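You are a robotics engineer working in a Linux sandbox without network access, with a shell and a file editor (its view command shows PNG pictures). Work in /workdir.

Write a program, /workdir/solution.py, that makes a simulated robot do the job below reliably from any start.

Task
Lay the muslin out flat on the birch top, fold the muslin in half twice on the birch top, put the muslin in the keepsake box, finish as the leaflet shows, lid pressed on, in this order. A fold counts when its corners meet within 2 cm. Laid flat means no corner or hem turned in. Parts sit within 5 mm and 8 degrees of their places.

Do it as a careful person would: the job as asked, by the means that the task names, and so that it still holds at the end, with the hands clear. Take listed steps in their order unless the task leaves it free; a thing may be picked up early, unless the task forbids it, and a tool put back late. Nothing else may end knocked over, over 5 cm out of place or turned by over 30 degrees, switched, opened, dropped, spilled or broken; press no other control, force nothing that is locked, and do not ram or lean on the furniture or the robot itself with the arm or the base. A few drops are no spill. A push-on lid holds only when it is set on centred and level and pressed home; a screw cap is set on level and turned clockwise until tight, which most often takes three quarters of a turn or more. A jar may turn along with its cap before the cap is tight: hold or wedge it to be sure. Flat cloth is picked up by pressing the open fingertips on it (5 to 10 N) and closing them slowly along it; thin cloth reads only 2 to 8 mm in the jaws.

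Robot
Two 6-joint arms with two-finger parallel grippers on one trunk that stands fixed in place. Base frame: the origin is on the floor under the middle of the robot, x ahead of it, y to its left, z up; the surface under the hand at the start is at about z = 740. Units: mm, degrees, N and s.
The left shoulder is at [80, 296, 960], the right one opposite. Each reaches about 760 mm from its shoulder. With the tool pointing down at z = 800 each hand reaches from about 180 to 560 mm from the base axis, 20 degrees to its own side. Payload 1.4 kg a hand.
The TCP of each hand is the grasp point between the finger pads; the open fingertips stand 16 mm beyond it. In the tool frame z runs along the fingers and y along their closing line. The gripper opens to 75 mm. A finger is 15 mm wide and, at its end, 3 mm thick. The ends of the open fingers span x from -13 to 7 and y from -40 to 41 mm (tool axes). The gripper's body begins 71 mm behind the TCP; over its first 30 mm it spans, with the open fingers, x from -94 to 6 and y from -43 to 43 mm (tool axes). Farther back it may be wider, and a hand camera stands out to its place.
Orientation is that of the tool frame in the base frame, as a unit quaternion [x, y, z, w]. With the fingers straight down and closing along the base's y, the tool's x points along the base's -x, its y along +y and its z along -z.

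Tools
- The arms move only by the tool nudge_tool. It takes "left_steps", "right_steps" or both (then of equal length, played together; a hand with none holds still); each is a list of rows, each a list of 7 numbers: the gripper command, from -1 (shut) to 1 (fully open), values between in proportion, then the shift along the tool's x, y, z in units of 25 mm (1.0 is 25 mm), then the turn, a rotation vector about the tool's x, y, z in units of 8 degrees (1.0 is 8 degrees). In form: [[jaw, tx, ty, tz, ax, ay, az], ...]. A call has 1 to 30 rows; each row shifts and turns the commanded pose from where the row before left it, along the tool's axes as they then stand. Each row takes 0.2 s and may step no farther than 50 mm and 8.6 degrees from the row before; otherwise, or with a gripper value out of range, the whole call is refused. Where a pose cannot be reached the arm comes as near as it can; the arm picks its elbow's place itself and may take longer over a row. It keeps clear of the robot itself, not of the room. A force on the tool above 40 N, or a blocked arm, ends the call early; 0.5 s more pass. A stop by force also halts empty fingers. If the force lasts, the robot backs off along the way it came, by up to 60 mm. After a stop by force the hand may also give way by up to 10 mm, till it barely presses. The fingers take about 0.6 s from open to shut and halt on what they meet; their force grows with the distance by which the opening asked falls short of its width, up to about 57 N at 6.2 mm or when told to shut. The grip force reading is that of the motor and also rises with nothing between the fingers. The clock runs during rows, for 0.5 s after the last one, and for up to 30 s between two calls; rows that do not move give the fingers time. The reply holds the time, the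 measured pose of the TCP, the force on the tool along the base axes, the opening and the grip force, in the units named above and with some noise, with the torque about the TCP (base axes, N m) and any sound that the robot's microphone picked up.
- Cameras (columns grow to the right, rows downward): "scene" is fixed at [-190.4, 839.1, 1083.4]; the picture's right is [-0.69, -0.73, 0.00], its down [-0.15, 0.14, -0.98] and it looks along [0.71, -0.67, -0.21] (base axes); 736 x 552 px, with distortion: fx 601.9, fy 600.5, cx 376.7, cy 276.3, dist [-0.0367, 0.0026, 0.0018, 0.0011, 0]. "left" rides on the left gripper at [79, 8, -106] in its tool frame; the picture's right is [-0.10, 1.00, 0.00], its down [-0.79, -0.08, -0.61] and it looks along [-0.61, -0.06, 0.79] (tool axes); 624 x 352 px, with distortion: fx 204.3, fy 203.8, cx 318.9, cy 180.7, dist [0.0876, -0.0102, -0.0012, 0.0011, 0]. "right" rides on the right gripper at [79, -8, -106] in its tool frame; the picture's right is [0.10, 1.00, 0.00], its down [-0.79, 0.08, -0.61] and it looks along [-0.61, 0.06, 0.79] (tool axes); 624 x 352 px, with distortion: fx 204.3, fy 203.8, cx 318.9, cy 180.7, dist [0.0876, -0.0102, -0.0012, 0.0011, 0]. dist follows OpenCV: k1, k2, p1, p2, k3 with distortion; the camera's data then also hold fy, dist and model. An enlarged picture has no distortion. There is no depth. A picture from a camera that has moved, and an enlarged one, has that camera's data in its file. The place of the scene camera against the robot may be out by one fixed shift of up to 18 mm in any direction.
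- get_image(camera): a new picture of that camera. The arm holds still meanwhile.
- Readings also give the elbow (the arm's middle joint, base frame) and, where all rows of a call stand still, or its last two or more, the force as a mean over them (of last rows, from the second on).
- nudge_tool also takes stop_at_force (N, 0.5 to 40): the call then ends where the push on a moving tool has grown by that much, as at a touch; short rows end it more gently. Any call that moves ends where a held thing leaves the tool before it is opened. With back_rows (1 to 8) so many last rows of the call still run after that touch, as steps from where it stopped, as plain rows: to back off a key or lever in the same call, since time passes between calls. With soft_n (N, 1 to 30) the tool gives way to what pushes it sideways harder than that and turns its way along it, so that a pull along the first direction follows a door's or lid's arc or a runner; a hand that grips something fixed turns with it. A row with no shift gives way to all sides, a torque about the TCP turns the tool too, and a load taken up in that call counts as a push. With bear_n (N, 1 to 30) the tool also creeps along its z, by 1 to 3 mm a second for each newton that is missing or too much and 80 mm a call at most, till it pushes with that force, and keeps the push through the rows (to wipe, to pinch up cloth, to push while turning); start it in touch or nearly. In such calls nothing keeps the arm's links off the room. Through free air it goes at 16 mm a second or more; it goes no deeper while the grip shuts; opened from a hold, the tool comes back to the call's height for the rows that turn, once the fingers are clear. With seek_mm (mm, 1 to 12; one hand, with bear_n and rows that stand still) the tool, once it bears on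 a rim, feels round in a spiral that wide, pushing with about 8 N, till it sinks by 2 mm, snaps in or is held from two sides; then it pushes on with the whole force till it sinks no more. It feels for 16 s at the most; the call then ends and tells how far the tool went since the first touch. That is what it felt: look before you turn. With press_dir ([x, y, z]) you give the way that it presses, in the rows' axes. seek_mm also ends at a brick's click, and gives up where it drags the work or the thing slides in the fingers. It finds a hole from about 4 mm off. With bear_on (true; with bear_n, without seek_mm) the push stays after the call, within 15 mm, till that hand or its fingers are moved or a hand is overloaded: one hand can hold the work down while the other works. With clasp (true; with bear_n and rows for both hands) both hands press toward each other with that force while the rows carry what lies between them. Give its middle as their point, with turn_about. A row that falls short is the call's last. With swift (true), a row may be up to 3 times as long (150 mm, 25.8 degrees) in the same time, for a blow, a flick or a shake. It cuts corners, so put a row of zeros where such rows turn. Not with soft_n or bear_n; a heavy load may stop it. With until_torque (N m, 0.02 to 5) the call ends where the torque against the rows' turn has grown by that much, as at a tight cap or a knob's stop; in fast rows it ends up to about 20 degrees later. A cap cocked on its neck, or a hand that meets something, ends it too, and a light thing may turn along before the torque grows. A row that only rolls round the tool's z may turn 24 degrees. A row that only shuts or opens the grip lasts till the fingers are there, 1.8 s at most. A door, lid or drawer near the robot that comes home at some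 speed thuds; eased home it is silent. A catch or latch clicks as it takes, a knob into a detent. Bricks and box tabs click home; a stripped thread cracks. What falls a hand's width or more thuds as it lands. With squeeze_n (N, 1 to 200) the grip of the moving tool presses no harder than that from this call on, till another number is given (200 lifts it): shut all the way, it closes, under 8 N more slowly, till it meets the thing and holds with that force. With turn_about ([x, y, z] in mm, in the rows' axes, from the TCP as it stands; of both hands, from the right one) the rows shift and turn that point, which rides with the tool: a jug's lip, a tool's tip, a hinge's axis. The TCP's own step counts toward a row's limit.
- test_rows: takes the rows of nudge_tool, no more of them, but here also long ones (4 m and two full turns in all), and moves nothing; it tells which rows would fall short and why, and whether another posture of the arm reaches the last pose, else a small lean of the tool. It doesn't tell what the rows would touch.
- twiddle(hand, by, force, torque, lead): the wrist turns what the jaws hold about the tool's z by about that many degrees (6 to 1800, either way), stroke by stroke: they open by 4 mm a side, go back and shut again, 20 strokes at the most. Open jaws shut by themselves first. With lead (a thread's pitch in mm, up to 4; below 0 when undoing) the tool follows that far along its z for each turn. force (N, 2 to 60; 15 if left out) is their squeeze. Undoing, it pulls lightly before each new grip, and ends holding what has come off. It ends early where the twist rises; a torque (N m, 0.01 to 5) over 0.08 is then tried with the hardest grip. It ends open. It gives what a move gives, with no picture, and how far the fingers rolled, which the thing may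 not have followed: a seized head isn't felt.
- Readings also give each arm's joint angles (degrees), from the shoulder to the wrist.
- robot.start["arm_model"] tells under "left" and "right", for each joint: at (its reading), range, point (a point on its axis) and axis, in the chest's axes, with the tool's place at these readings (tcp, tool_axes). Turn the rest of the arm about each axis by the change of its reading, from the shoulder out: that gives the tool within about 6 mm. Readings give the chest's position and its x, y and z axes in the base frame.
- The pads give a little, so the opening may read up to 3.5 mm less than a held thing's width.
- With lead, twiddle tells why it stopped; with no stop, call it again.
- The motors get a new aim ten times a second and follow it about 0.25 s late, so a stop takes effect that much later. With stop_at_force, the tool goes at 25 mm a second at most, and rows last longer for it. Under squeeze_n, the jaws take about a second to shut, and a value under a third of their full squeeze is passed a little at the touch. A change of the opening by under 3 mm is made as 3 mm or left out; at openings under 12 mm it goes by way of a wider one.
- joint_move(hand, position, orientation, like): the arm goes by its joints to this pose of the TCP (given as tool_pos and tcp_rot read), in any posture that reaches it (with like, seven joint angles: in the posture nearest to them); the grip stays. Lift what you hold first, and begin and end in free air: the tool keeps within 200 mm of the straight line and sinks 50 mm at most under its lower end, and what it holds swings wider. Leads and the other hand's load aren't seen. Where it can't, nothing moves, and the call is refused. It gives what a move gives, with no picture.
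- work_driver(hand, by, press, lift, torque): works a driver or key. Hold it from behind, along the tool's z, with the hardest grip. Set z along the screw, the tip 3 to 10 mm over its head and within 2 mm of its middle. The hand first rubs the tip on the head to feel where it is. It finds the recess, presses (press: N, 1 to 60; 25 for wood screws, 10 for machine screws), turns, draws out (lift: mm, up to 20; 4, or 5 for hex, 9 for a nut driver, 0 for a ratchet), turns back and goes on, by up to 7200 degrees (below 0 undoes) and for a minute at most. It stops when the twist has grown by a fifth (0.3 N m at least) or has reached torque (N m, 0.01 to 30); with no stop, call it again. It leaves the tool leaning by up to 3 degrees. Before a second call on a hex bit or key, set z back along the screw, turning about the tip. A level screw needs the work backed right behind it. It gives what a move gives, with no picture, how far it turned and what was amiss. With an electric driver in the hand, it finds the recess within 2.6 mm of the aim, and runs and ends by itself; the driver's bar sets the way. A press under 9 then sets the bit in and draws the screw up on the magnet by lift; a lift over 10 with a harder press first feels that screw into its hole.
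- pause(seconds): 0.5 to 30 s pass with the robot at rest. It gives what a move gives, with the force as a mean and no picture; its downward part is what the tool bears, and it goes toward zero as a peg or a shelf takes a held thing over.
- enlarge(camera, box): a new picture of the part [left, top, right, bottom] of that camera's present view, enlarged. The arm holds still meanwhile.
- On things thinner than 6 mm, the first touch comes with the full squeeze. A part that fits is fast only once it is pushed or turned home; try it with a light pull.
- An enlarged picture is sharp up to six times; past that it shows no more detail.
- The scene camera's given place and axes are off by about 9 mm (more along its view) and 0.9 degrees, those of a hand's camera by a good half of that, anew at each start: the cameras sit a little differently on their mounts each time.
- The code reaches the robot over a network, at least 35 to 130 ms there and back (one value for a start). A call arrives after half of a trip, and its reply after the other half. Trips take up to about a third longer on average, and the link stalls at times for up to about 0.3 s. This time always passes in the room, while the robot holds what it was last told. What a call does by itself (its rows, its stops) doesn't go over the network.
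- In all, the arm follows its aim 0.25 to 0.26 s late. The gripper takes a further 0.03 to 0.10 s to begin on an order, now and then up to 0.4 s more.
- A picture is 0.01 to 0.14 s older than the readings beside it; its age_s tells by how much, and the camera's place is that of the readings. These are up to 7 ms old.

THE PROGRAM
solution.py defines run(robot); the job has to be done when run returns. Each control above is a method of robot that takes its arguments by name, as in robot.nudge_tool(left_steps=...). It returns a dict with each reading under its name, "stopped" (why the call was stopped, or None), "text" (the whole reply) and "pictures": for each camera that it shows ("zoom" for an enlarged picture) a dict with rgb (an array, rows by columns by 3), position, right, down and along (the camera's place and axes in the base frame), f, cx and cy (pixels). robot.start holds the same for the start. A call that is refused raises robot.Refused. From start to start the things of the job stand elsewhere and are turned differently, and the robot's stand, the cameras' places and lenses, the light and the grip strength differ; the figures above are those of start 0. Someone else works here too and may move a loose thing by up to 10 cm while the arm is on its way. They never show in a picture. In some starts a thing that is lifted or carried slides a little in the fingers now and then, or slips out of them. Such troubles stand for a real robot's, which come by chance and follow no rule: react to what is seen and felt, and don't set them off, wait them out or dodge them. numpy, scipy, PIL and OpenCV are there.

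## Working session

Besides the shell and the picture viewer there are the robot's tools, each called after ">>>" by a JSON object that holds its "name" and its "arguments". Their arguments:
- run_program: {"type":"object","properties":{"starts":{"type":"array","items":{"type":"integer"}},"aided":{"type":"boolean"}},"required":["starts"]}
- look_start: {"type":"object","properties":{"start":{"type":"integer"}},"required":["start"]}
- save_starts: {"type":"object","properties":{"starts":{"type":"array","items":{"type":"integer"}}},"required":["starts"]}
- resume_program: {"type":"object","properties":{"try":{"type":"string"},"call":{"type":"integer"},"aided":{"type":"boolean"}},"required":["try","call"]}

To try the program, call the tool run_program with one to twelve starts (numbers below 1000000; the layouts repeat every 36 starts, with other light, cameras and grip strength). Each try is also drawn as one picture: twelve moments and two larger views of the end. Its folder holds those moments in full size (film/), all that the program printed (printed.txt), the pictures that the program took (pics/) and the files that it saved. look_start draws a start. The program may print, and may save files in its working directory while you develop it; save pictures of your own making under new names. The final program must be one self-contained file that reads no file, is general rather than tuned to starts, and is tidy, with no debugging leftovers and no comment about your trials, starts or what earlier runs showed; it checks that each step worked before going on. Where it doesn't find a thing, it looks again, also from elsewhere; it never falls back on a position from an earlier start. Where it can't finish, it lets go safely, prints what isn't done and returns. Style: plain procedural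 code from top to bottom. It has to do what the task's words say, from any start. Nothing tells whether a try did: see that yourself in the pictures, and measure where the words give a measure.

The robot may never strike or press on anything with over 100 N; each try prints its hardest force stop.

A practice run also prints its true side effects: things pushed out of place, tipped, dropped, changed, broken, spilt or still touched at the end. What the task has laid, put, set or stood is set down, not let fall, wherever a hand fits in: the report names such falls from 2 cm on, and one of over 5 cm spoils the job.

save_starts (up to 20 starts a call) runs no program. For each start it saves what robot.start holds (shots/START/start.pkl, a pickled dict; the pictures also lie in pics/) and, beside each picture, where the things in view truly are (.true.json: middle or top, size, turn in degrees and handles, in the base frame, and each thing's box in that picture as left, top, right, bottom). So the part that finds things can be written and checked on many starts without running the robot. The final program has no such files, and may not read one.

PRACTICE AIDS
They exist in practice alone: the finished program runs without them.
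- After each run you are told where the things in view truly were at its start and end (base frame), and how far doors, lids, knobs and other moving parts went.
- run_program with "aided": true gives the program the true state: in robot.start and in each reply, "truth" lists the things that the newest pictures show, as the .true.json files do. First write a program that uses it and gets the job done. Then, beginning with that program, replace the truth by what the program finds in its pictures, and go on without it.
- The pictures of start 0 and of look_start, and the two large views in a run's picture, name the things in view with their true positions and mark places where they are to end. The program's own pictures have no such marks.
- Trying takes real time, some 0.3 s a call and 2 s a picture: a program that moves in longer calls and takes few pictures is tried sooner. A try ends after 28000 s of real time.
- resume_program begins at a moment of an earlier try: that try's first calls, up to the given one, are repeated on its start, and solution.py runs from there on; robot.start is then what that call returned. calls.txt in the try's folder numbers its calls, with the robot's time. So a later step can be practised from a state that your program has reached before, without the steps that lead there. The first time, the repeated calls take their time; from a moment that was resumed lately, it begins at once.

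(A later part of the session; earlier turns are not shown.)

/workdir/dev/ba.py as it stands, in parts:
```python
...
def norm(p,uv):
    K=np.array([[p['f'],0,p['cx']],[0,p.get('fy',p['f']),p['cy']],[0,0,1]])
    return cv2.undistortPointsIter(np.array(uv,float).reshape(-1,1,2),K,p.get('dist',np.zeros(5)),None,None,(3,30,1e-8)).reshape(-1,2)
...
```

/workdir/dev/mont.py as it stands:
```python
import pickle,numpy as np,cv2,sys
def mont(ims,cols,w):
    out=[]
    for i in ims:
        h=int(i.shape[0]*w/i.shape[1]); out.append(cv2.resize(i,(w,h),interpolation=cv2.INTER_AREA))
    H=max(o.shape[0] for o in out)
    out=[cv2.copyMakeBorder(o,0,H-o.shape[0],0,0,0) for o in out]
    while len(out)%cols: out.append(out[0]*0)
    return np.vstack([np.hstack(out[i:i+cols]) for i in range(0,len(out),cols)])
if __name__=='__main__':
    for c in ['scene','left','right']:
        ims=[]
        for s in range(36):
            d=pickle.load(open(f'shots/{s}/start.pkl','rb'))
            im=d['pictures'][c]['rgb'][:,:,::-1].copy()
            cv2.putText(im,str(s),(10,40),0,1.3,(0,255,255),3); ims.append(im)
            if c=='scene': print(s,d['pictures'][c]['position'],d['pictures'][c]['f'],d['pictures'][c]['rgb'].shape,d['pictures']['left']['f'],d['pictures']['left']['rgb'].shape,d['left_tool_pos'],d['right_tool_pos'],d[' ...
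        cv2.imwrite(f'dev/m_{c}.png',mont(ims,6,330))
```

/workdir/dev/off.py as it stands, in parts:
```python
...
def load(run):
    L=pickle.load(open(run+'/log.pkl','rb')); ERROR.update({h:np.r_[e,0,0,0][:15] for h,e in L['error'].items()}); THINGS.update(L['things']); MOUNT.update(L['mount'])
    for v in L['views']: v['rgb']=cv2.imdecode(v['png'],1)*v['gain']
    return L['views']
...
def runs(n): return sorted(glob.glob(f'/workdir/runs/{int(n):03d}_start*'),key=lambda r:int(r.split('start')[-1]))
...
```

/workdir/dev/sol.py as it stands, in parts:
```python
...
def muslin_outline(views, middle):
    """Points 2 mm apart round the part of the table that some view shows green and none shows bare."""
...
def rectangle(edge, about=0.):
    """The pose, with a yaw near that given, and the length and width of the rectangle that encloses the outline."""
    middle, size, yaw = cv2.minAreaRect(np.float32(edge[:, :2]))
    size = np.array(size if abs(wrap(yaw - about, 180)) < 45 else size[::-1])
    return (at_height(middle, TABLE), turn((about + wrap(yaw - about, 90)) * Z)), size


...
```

View /workdir/dev/a.png

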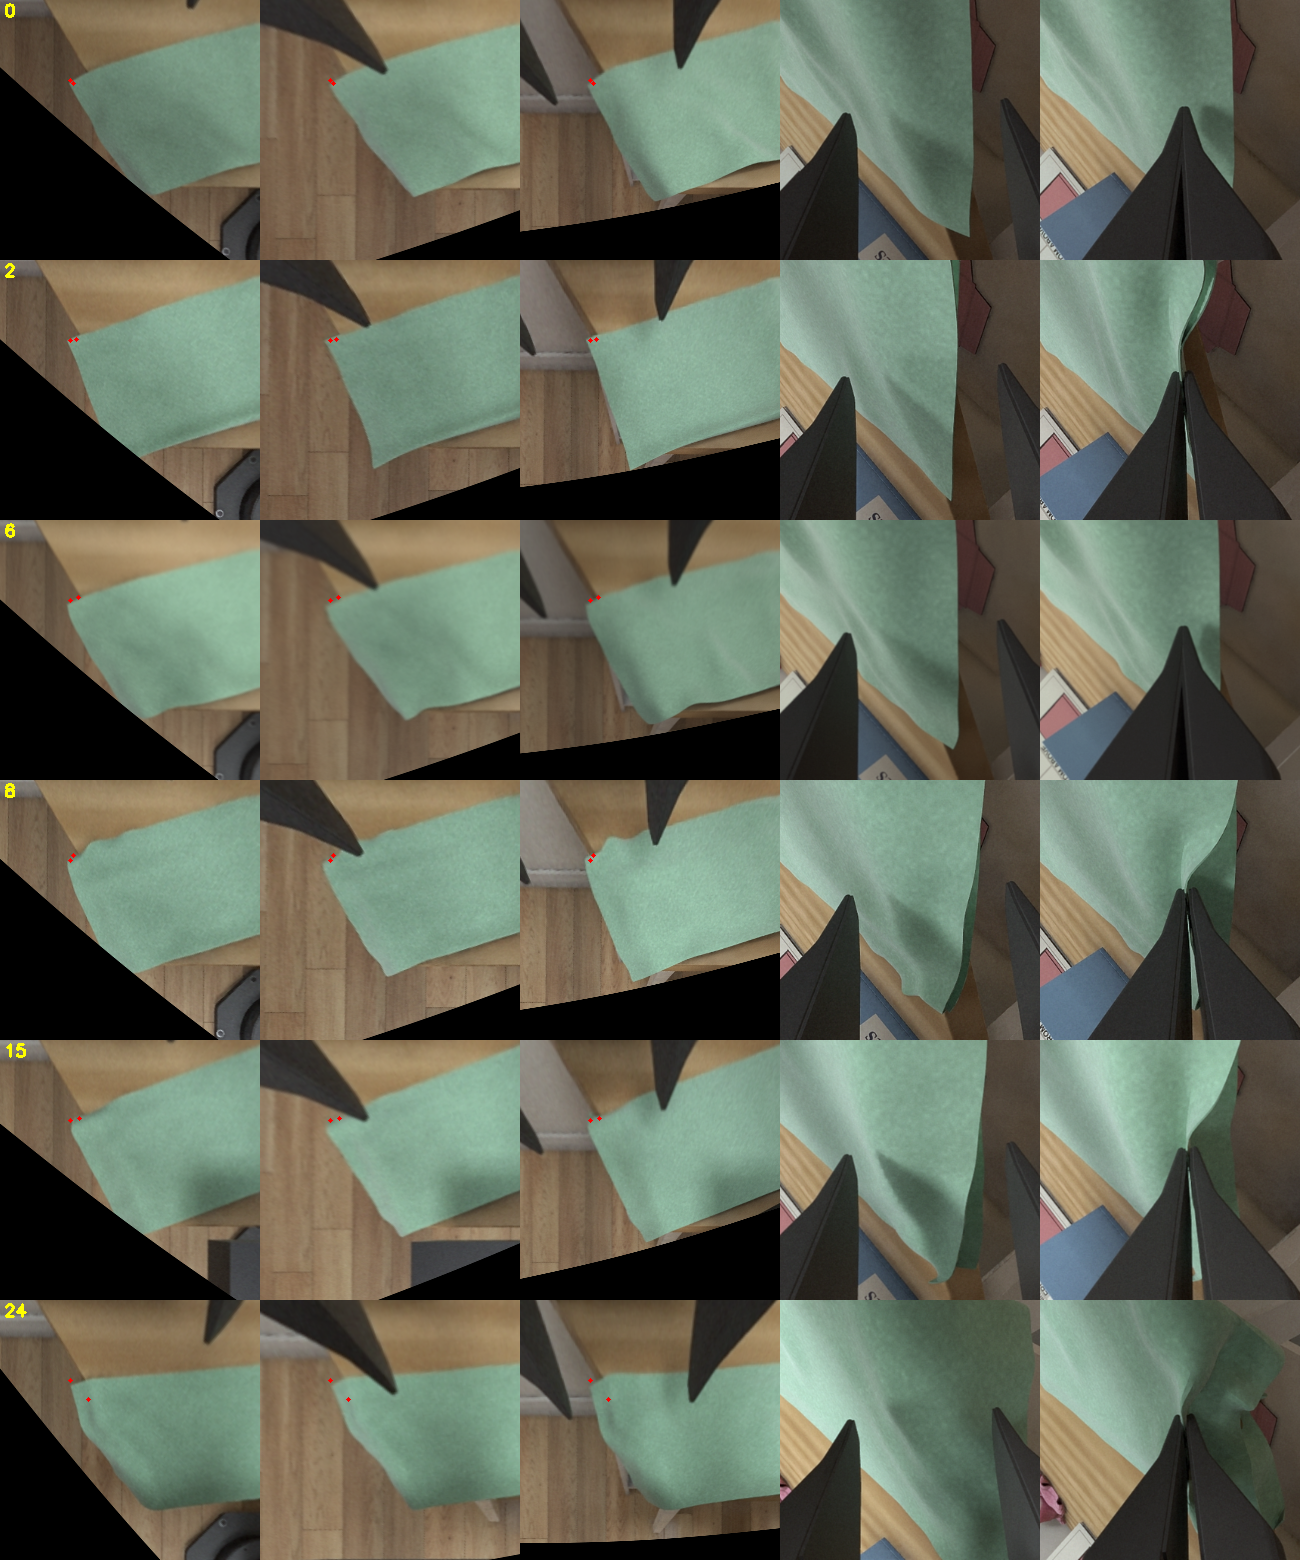

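```bash
cd /workdir; cd dev; cat vl3.py; python3 st3.py 121 | cut -c1-260; python3 vl3.py 121 1:0:12,5:0:12,9:0:12,35:0:12 12
```

```text
from off import *
# vl3.py RUN s:a:b,s:a:b N   sequence of looks, with the pinch places
import re
ims=[]; N=int(sys.argv[3])
for sk in sys.argv[2].split(','):
    s,A,B=map(int,sk.split(':')); r=f'../runs/{int(sys.argv[1]):03d}_start{s}'; V=load(r); O=[v for v in V if 'see_muslin' in v['tag']]
    STATE.update(pickle.load(open(r+'/log.pkl','rb'))['state']); mid=lane(170); P={}; n=-1
    for l in open(r+'/out.txt'):
        if ' look ' in l and 'muslin' in l: n=int(l.split('look ')[1].split()[0])
        if '  pinch ' in l: P[n]=('True' in l,[[float(x) for x in m] for m in re.findall(r'array\(\[ *(-?[\d.]+), *(-?[\d.]+), *[\d.]+\]\), (-?\d+)',l)])
    for k in range(A,min(B,len(O)//2)):
        m=O[2*k+1]['truth']['muslin']; a,b=(top(v,mid,(480,480),743) for v in O[2*k:2*k+2])
        im=np.where(((a.max(2)>70)&((np.arange(481)[None]<240)|(b.max(2)<70)))[...,None],a,b).copy(); im=np.clip((im.astype(float)-40)*1.3,0,255).astype(np.uint8)
        px=lambda p:(int(240-(p[1]-mid[1])),int(240-(p[0]-mid[0])))
        for j,c in enumerate(m['own_corners']): cv2.circle(im,px(c),4,(0,0,255),-1); cv2.putText(im,f'{j}',px(c),0,1,(0,0,255),2)
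        ok,ps=P.get(k,(0,[]))
        for x,y,w in ps: cv2.line(im,px(np.array([x,y,0])+19*heading(w+90)),px(np.array([x,y,0])-19*heading(w+90)),(255,0,0) if ok else (255,0,255),4)
        cv2.putText(im,f"{s}.{k} {m.get('lies_open')}",(4,470),0,1.2,(0,255,255),3); ims.append(im)
cv2.imwrite("a.png",mont(ims,N,1380//N))
0 0:.21 s-1 x l 1:.22 g[-8,9,7,10] s-1 L 2:.62 s1 L 3:.86 g[11,3,7,7] x l 4:.94 g[8,8,6,8] FLAT F 5:.48 g[1,10,5,5] once [271 251   7  21 269 249.] watch [272 253   6  20 271 251.] watch [272 253   5  20 270 251.] watch [272 253   5  20 270 251.] watch [272 25
1 0:.26 s-1 L 1:.74 s1 L 2:.87 g[19,9,26,9] x l 3:.88 g[27,6,10,15] x l 4:.9 g[28,3,4,9] s x fetch_muslin -> False 5:.93 g[23,15,6,7] x l 6:.95 g[29,12,5,12] L 7:.37 s-1 x l 8:.36 s-1 L 9:.37 s-1 L 10:.46 s-1 L 11:.6 s1 L flat') flat
2 0:.22 s-1 L 1:.77 s1 L 2:.97 g[1,10,2,8] FLAT F 3:.49 g[2,3,4,11] once [272 279   6  18 266 273.] watch [273 281   6  18 267 275.] watch [11  7 16 18 12 21.] f twice [11  7 16 18 12 21.] watch [ 6 15 66 19 65 78.] !R watch [ 6 16 62 20 61 76.] F stowed [  7 
4 0:.21 s-1 x l 1:.24 s-1 L 2:.92 g[-1,9,23,6] x l 3:.9 g[-1,8,16,8] L 4:.88 s-1 L 5:.51 s-1 L 6:.6 s-1 L 7:.93 g[4,3,7,17] L 8:.88 s-1 L 9:.93 g[7,2,1,6] FLAT x f 10:.83 once [255 346 214 237 346 271.]
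5 0:.21 s-1 x l 1:.23 s-1 x l 2:.25 s-1 !S x l 3:.26 s-1 x l 4:.27 s-1 fetch_muslin -> None 5:.3 s-1 L 6:.56 s-1 L 7:.57 s-1 L 8:.57 s1 L 9:.69 s1 L 10:.83 g[-4,9,19,15] !R !R !R L 11:.87 g[19,14,19,10] !R L flat') flat
6 0:.27 s-1 L 1:.66 s-1 L 2:.96 g[7,11,3,4] L 3:.97 g[3,7,4,11] L 4:.94 g[17,12,3,8] x l 5:.94 g[12,25,7,11] x l 6:.94 g[13,27,14,9] L 7:.88 s-1 L 8:.88 g[2,3,11,6] L 9:.98 g[6,6,2,11] FLAT F 10:.5 g[2,2,4,13] once [267 277   6  10 262 272.] watch [269 280   7
8 0:.22 s-1 L 1:.66 s1 L 2:.84 g[8,1,14,9] x l 3:.89 g[7,8,13,1] L 4:.87 s-1 L 5:.82 s-1 L 6:.88 s-1 L 7:.85 s-1 L 8:.97 g[10,10,12,5] FLAT F 9:.5 g[4,4,9,4] once [262 258   8  15 266 262.] watch [272 268   7  16 267 264.] watch [155 153 148  14  20  18.] f tw
9 0:.24 s-1 L 1:.76 s1 L 2:.72 s-1 L 3:.43 s-1 L 4:.47 s-1 L 5:.33 s1 fetch_muslin -> None 6:.31 s-1 L 7:.34 s-1 L 8:.27 s-1 L 9:.69 s-1 L 10:.74 s-1 L 11:.93 g[21,0,8,5] L flat') flat
15 !F 0:.24 s-1 x l 1:.27 s-1 !R L 2:.7 s-1 L 3:.73 s-1 x l 4:.71 s-1 !R L 5:.72 s-1 L 6:.67 s-1 L 7:.87 g[-6,3,4,11] L 8:.98 g[4,7,7,8] FLAT F 9:.5 g[4,4,7,7] once [269 273  19   5 254 258.] watch [267 270  24   4 256 259.] watch [266 270  24   4 256 260.] wa
24 0:.24 s-1 x l 1:.27 s-1 !R !R L 2:.76 s-1 x l 3:.83 s-1 L 4:.87 s-1 L 5:.41 s1 L 6:.79 s-1 L 7:.97 g[14,4,2,-2] FLAT F 8:.49 g[4,4,3,3] once [259 272   8  28 258 271.] watch [260 276   8  25 257 273.] watch [260 276   8  26 257 272.] watch [259 275   8  26 
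33 0:.27 s-1 L 1:.58 s-1 L 2:.53 s-1 L 3:.88 s1 L 4:.95 g[9,5,7,6] FLAT x f 5:.88 g[11,6,8,4] once [267 371 241 241 340 256.] F 6:.49 g[-1,5,7,10] once [270 291  36  22 234 255.] watch [270 291  36  22 234 255.] f twice [270 291  36  22 234 255.] f stowed [270
35 0:.2 s-1 x l 1:.24 s-1 x l 2:.26 s-1 L 3:.58 s-1 x l 4:.66 s-1 x l 5:.74 s-1 L 6:.83 s-1 x l 7:.84 g[8,4,5,9] x l 8:.85 g[12,4,6,11] L 9:.88 s-1 x l 10:.89 s-1 L 11:.78 s-1 L flat') flat
```

View /workdir/dev/a.png

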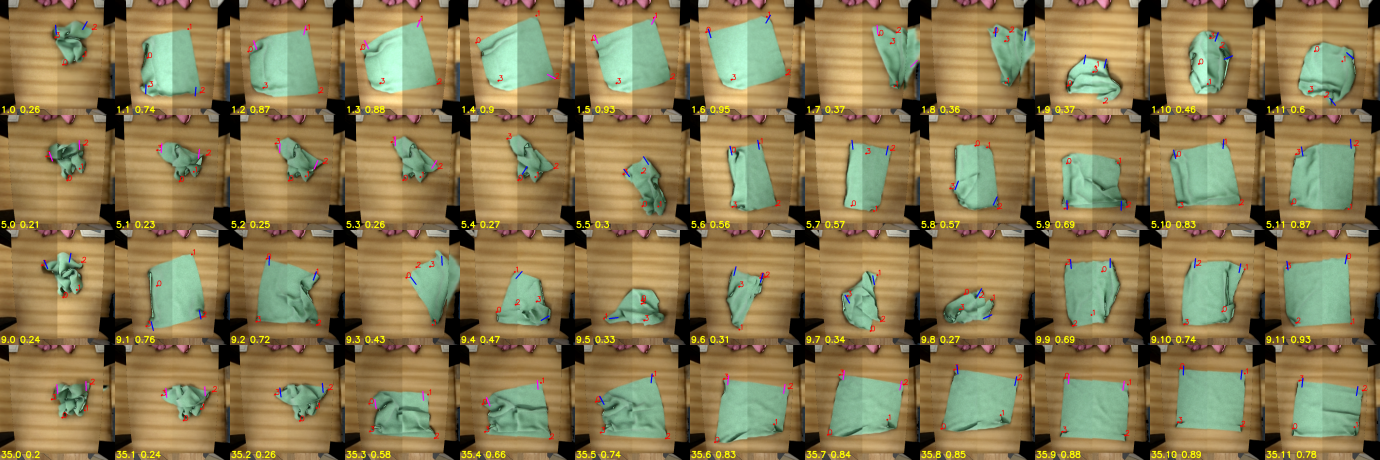

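```bash
cd /workdir/dev; cat > t65.py <<'E'
from off import *
import re
ims=[]
for n in sys.argv[1].split(','):
  for r in runs(n):
    L=open(r+'/out.txt').read().split('\n'); V=load(r); O=[v for v in V if 'see_muslin' in v['tag']]
    k=-1; last=None
    for l in L:
        if ' look ' in l and 'muslin' in l: k=int(l.split('look ')[1].split()[0])
        if 'fold_once -> True' in l and 2*k+3<len(O):
            out=[]; row=[]
            for j in (k,k+1):
                views=O[2*j:2*j+2]; m=views[1]['truth']['muslin']; C=np.array(m['own_corners'],float); edge=muslin_outline(views,np.array(m['centre']))
                pose,size=rectangle(edge); loc=(C-pose[0])@pose[1]
                if j==k:
                    order=sorted(range(4),key=lambda i:(loc[i,1]<0,loc[i,0]>0))
                    out.append(' '.join('%d:(%3d,%3d,%2d)'%(i,size[0]/2-abs(loc[i,0]),size[1]/2-abs(loc[i,1]),loc[i,2]) for i in order))
                else: out.append(' '.join('(%3d,%3d,%2d)'%(loc[i,0]+size[0]/2,size[1]/2-abs(loc[i,1]),loc[i,2]) for i in order)+' size %d %d'%tuple(size)+'  e %2d %2d'%(np.linalg.norm(C[order[0]]-C[order[1]]),np.linalg.norm(C[order[2]]-C[order[3]])))
            print(r[-11:].ljust(12),*out,sep=' | ')
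E
echo "order: left-near left-far right-near right-far; before: inset x, inset y, z | after: dist from crease, inset y, z"; python3 t65.py 75,114,121
```

```text
order: left-near left-far right-near right-far; before: inset x, inset y, z | after: dist from crease, inset y, z
/075_start1  | 3:(  0,  6, 1) 0:( -1,  3, 1) 2:(  9,  0, 9) 1:(  2,  1, 1) | (134,  5, 1) (139,  6, 1) (129,  0, 3) (136,  4, 1) size 138 281  e  5  8
/075_start1  | 3:(  0,  6, 1) 0:( -1,  5, 1) 2:( 15, -1, 8) 1:(  2,  1, 1) | (132,  9, 5) (138,  5, 6) (121, -1, 1) (136,  4, 1) size 139 281  e  7 16
/075_start2  | 3:(  1,  3, 1) 0:(  1,  5, 3) 2:(  9,  9, 1) 1:(  1,  1, 2) | (129,  6, 5) (133,  5, 7) (114,  1, 3) (130,  1, 2) size 135 279  e  4 16
/075_start2  | 0:( -2,  3, 1) 1:(  1, 11, 9) 3:(  0,  0, 1) 2:(  1, 12, 2) | (132,  0, 1) (137, 13,10) (136,  2, 5) (132,  4, 5) size 139 278  e 16  4
/075_start2  | 3:(  2, 26, 1) 0:( -2,  1, 1) 2:(  0, -1, 8) 1:(  7, 13, 4) | (128, 19, 4) (134,  1, 2) (114, -1, 1) (131, 18, 4) size 136 283  e 19 26
/075_start3  | 0:(  4,  0,13) 3:(  4,  7, 9) 1:( 14,  3,14) 2:(  4,  4, 9) | (131,  1, 1) (132, 10,10) (127,  2, 1) (130,  2,10) size 135 278  e 12  9
/075_start3  | 0:(  9,  1,16) 3:(  1, 14, 1) 1:(  8,  3,16) 2:(  2,  1, 7) | (106,  1, 1) (136, 25, 1) (108, 10, 1) (118, -2, 7) size 132 286  e 37 16
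/075_start3  | 3:(  3,  5, 1) 2:(  0,  7, 6) 0:(  4,  5, 2) 1:(  7,  2, 3) | (109,  0, 1) (150, 14, 6) (131, 11, 1) (132, -1, 4) size 148 280  e 43 13
/075_start4  | 1:(  6, 12,10) 0:(  0,  8, 5) 2:(  3,  6, 9) 3:(  6,  5,17) | (132, 10, 1) (132,  6,12) (124,  0, 1) (128,  9,21) size 137 278  e 11 22
/075_start4  | 3:(  0,  7, 1) 0:( 11,  0, 1) 2:(  9,  4,13) 1:( 15,  7, 1) | (113,  1, 6) (122,  7, 1) (123, 13, 4) (130,  4, 1) size 136 283  e 11 11
/075_start4  | 1:(  1,  7, 6) 0:(  5,  6,11) 2:(  9,  2,11) 3:(  6,  3,14) | (129,  8, 1) (135, 14,18) (123,  4, 1) (128,  5,18) size 138 279  e 19 17
/075_start7  | 3:( -1,  5, 1) 0:(  0,  3, 5) 2:(  9,  3, 1) 1:( 14,  9, 1) | (125,  5,13) (133,  8,18) (127,  5, 4) (128, 12, 5) size 137 280  e  9  7
/075_start9  | 3:( 10, 12,15) 0:(  2,  6,10) 2:(  1,  4, 8) 1:(  8,  9,11) | (119, 16, 0) (134,  7,19) (128,  1, 9) (127, 11,19) size 138 280  e 25 14
/075_start9  | 3:( 13,  9, 7) 0:(  2,  2, 6) 2:(  9, -1,11) 1:(  5, 13, 5) | (105,  8, 1) (133,  2, 5) (102,  0, 1) (132, 14, 4) size 135 280  e 28 32
/075_start9  | 0:(  0,  2, 4) 1:(  4, 13, 3) 3:(  9,  8,18) 2:( 16, 15, 8) | (118,  2, 1) (128, 14, 3) (103, 19, 1) (124, 23,12) size 134 284  e 15 24
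075_start17  | 3:(  7,  0,11) 0:( -1,  9, 2) 2:( 17,  6,14) 1:(  1, -2, 1) | (132,  1, 1) (137,  8, 5) (136,  5, 1) (134, -2, 1) size 136 281  e  9  8
075_start17  | 2:(  1,  4, 6) 1:(  6,  5,11) 3:(  2, 11, 1) 0:(  2,  0, 4) | (121,  2, 1) (132, 11,11) (121, 13, 7) (131,  0, 5) size 135 284  e 17 17
075_start17  | 0:(  6,  3,21) 3:(  9,  8, 1) 1:(  3,  3, 4) 2:(  7,  0, 7) | (129, -1, 1) (132, 14, 4) (128,  3, 4) (126,  0,13) size 138 276  e 16 10
075_start35  | 0:(  1,  0, 1) 3:(  0,  3, 1) 1:(  5,  5,14) 2:(  2,  0, 4) | (130,  3, 4) (133,  2, 5) (126,  2, 1) (132,  1, 4) size 137 280  e  3  6
075_start35  | 3:( 20,  5,13) 2:(  5,  6, 2) 0:( -2,  1, 1) 1:( 12, 15,16) | (116, 24, 1) (119,  0, 6) (131,  1, 9) (126, 27,17) size 137 285  e 24 27
075_start35  | 2:(  1,  0, 4) 3:( 12, 12, 1) 1:(  3, 15, 1) 0:(  7,  3,13) | (131,  2, 6) (116, 19, 4) (129, 14,13) (118,  1,14) size 134 286  e 22 17
/114_start1  | 3:(  6,  9,10) 0:(  1,  1, 1) 2:(  0,  9, 5) 1:( 28, 24, 1) | (126,  6, 1) (135,  1, 4) (131,  4, 4) (115, 23, 2) size 139 280  e 10 24
/114_start2  | 3:(  5,  2, 1) 0:(  2,  0, 2) 2:( 10,  1, 1) 1:(  7,  0, 1) | (132,  2, 5) (138,  6, 5) (132,  4, 8) (120,  0, 3) size 139 279  e  7 13
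/114_start6  | 3:( 10, 17,22) 0:(  2,  3, 5) 2:(  1,  0, 1) 1:(  4,  2, 2) | (103,  6, 1) (134,  2, 2) (124,  0, 8) (129,  2, 2) size 135 276  e 31  8
/114_start8  | 3:(  4, 18, 1) 0:(  4,  0, 1) 2:(  1,  4, 1) 1:(  5,  3, 1) | (130, 12,13) (132,  0,19) (128,  3, 1) (133,  8, 1) size 139 279  e 13  7
/114_start9  | 3:(  0,  3, 1) 0:(  2,  0, 1) 2:(  0,  0, 2) 1:(  9,  0, 3) | (126,  6, 3) (131,  1, 5) (126,  0, 7) (129,  5,10) size 136 279  e  7  7
114_start10  | 3:( 12, 24, 1) 0:(  4,  1, 1) 2:(  6, 10,11) 1:(  9,  1, 1) | (119, 17, 3) (128,  0, 1) (143, 12, 5) (117,  1, 2) size 142 276  e 18 27
114_start12  | 0:(  0,  6, 1) 3:(  2, 14,13) 1:(  2,  6, 1) 2:( 43, 29, 1) | (135,  6, 5) (130, 13,15) (132,  5, 7) (123, 14,12) size 136 277  e 13 13
114_start13  | 3:( 22, 16, 1) 0:(  5,  0, 8) 2:(  5,  3, 7) 1:( 12,  6, 1) | (113, 18, 7) (126,  5,26) (125,  0, 1) (127,  8, 1) size 137 280  e 26  9
114_start16  | 0:(  3,  2, 1) 3:(  0,  8,13) 1:( 10, 21, 3) 2:( 11,  7,13) | (127,  0, 7) (135, 12,18) (126, 22, 6) (122,  9,15) size 136 281  e 18 16
/121_start0  | 3:(  3,  1, 1) 0:( -1,  2, 1) 2:( 13, 28, 3) 1:( 12,  6, 1) | (128,  2, 6) (134,  1, 9) (118, 28,11) (117,  8,18) size 135 279  e  6 21
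/121_start2  | 3:(  0,  2, 1) 0:(  2,  2, 4) 2:(  4,  4, 3) 1:(  7,  2, 1) | (130,  8, 2) (131,  2, 4) (113,  1, 3) (130,  8, 5) size 136 282  e  6 18
/121_start6  | 3:(  2,  5, 1) 0:(  0,  5, 3) 2:( 14,  1,14) 1:( 10,  6, 1) | (132,  9, 4) (134,  4, 6) (126,  0, 1) (129, 10, 1) size 139 282  e  5 10
/121_start8  | 0:(  1, 14, 2) 3:(  7,  9, 1) 1:( 14,  2,15) 2:(  3,  7,13) | (124, 13,12) (129,  9, 9) (132,  4, 1) (135,  8,15) size 137 279  e  7 14
121_start15  | 0:(  0,  4, 1) 3:(  6, 16,15) 1:(  2,  7, 1) 2:(  1,  4, 2) | (132,  3, 3) (134, 18,14) (136,  8,10) (135,  4,12) size 137 280  e 18  4
121_start24  | 1:( 22, 18, 1) 2:(  1,  5,12) 0:(  0,  0, 1) 3:( -1,  5, 1) | (115, 19, 4) (136,  6,17) (129,  0, 1) (137,  1, 1) size 137 279  e 28  8
121_start33  | 3:( 16, 21, 1) 0:(  0,  5, 2) 2:(  5,  1, 2) 1:( 11,  6, 1) | (128, 35, 7) (124,  0, 4) (132,  1, 1) (137, 22, 4) size 137 291  e 36 22
```

```bash
cd /workdir; wc -l src/*.py dev/*.py | tail -100
```

```text
     8 dev/e41.py
    27 dev/e42.py
    12 dev/e5.py
     1 dev/e50.py
     6 dev/e51.py
     5 dev/e52.py
    20 dev/e53.py
    27 dev/e54.py
    19 dev/e55.py
    27 dev/e56.py
    11 dev/e57.py
    33 dev/e58.py
    16 dev/e59.py
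    30 dev/e6.py
    30 dev/e60.py
    67 dev/e61.py
     6 dev/e62.py
    25 dev/e63.py
    23 dev/e7.py
    13 dev/e8.py
    38 dev/e9.py
    90 dev/fit0.py
    36 dev/kin.py
    98 dev/lib0.py
    64 dev/lib1.py
    11 dev/mkcal.py
    18 dev/mont.py
    22 dev/off.py
   263 dev/p3_old.py
   400 dev/p3_v3.py
   452 dev/p3_v4.py
   478 dev/p3_v5.py
   483 dev/p3_v6.py
   504 dev/p3_v7.py
   490 dev/p3_v8.py
   516 dev/p3_v9.py
    11 dev/res.py
  1665 dev/sol.py
    20 dev/st1.py
    10 dev/st2.py
    18 dev/st3.py
    15 dev/t1.py
     8 dev/t10.py
    15 dev/t11.py
    27 dev/t12.py
    11 dev/t13.py
    18 dev/t14.py
     7 dev/t15.py
    10 dev/t16.py
    12 dev/t17.py
    14 dev/t18.py
    19 dev/t19.py
    20 dev/t2.py
    16 dev/t3.py
     9 dev/t30.py
    10 dev/t31.py
    21 dev/t4.py
     7 dev/t40.py
    19 dev/t41.py
    20 dev/t42.py
    13 dev/t43.py
    11 dev/t44.py
    10 dev/t45.py
     3 dev/t46.py
    14 dev/t47.py
    16 dev/t48.py
    18 dev/t49.py
    19 dev/t5.py
    11 dev/t50.py
    12 dev/t51.py
     5 dev/t6.py
    10 dev/t60.py
    17 dev/t61.py
    19 dev/t62.py
     7 dev/t63.py
    11 dev/t64.py
    19 dev/t65.py
    27 dev/t7.py
    10 dev/t8.py
     6 dev/t9.py
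    14 dev/tab.py
     9 dev/v.py
     3 dev/vall.py
    13 dev/vl2.py
    19 dev/vl3.py
    14 dev/vlook.py
    12 dev/vm.py
     8 dev/vp.py
    16 dev/vs.py
    14 dev/vw.py
     5 dev/vz.py
     8 dev/vz2.py
     1 dev/x0.py
     1 dev/x1.py
    26 dev/x1old.py
    17 dev/x2.py
     9 dev/x3.py
    15 dev/x4.py
     4 dev/x9.py
  9584 total
```

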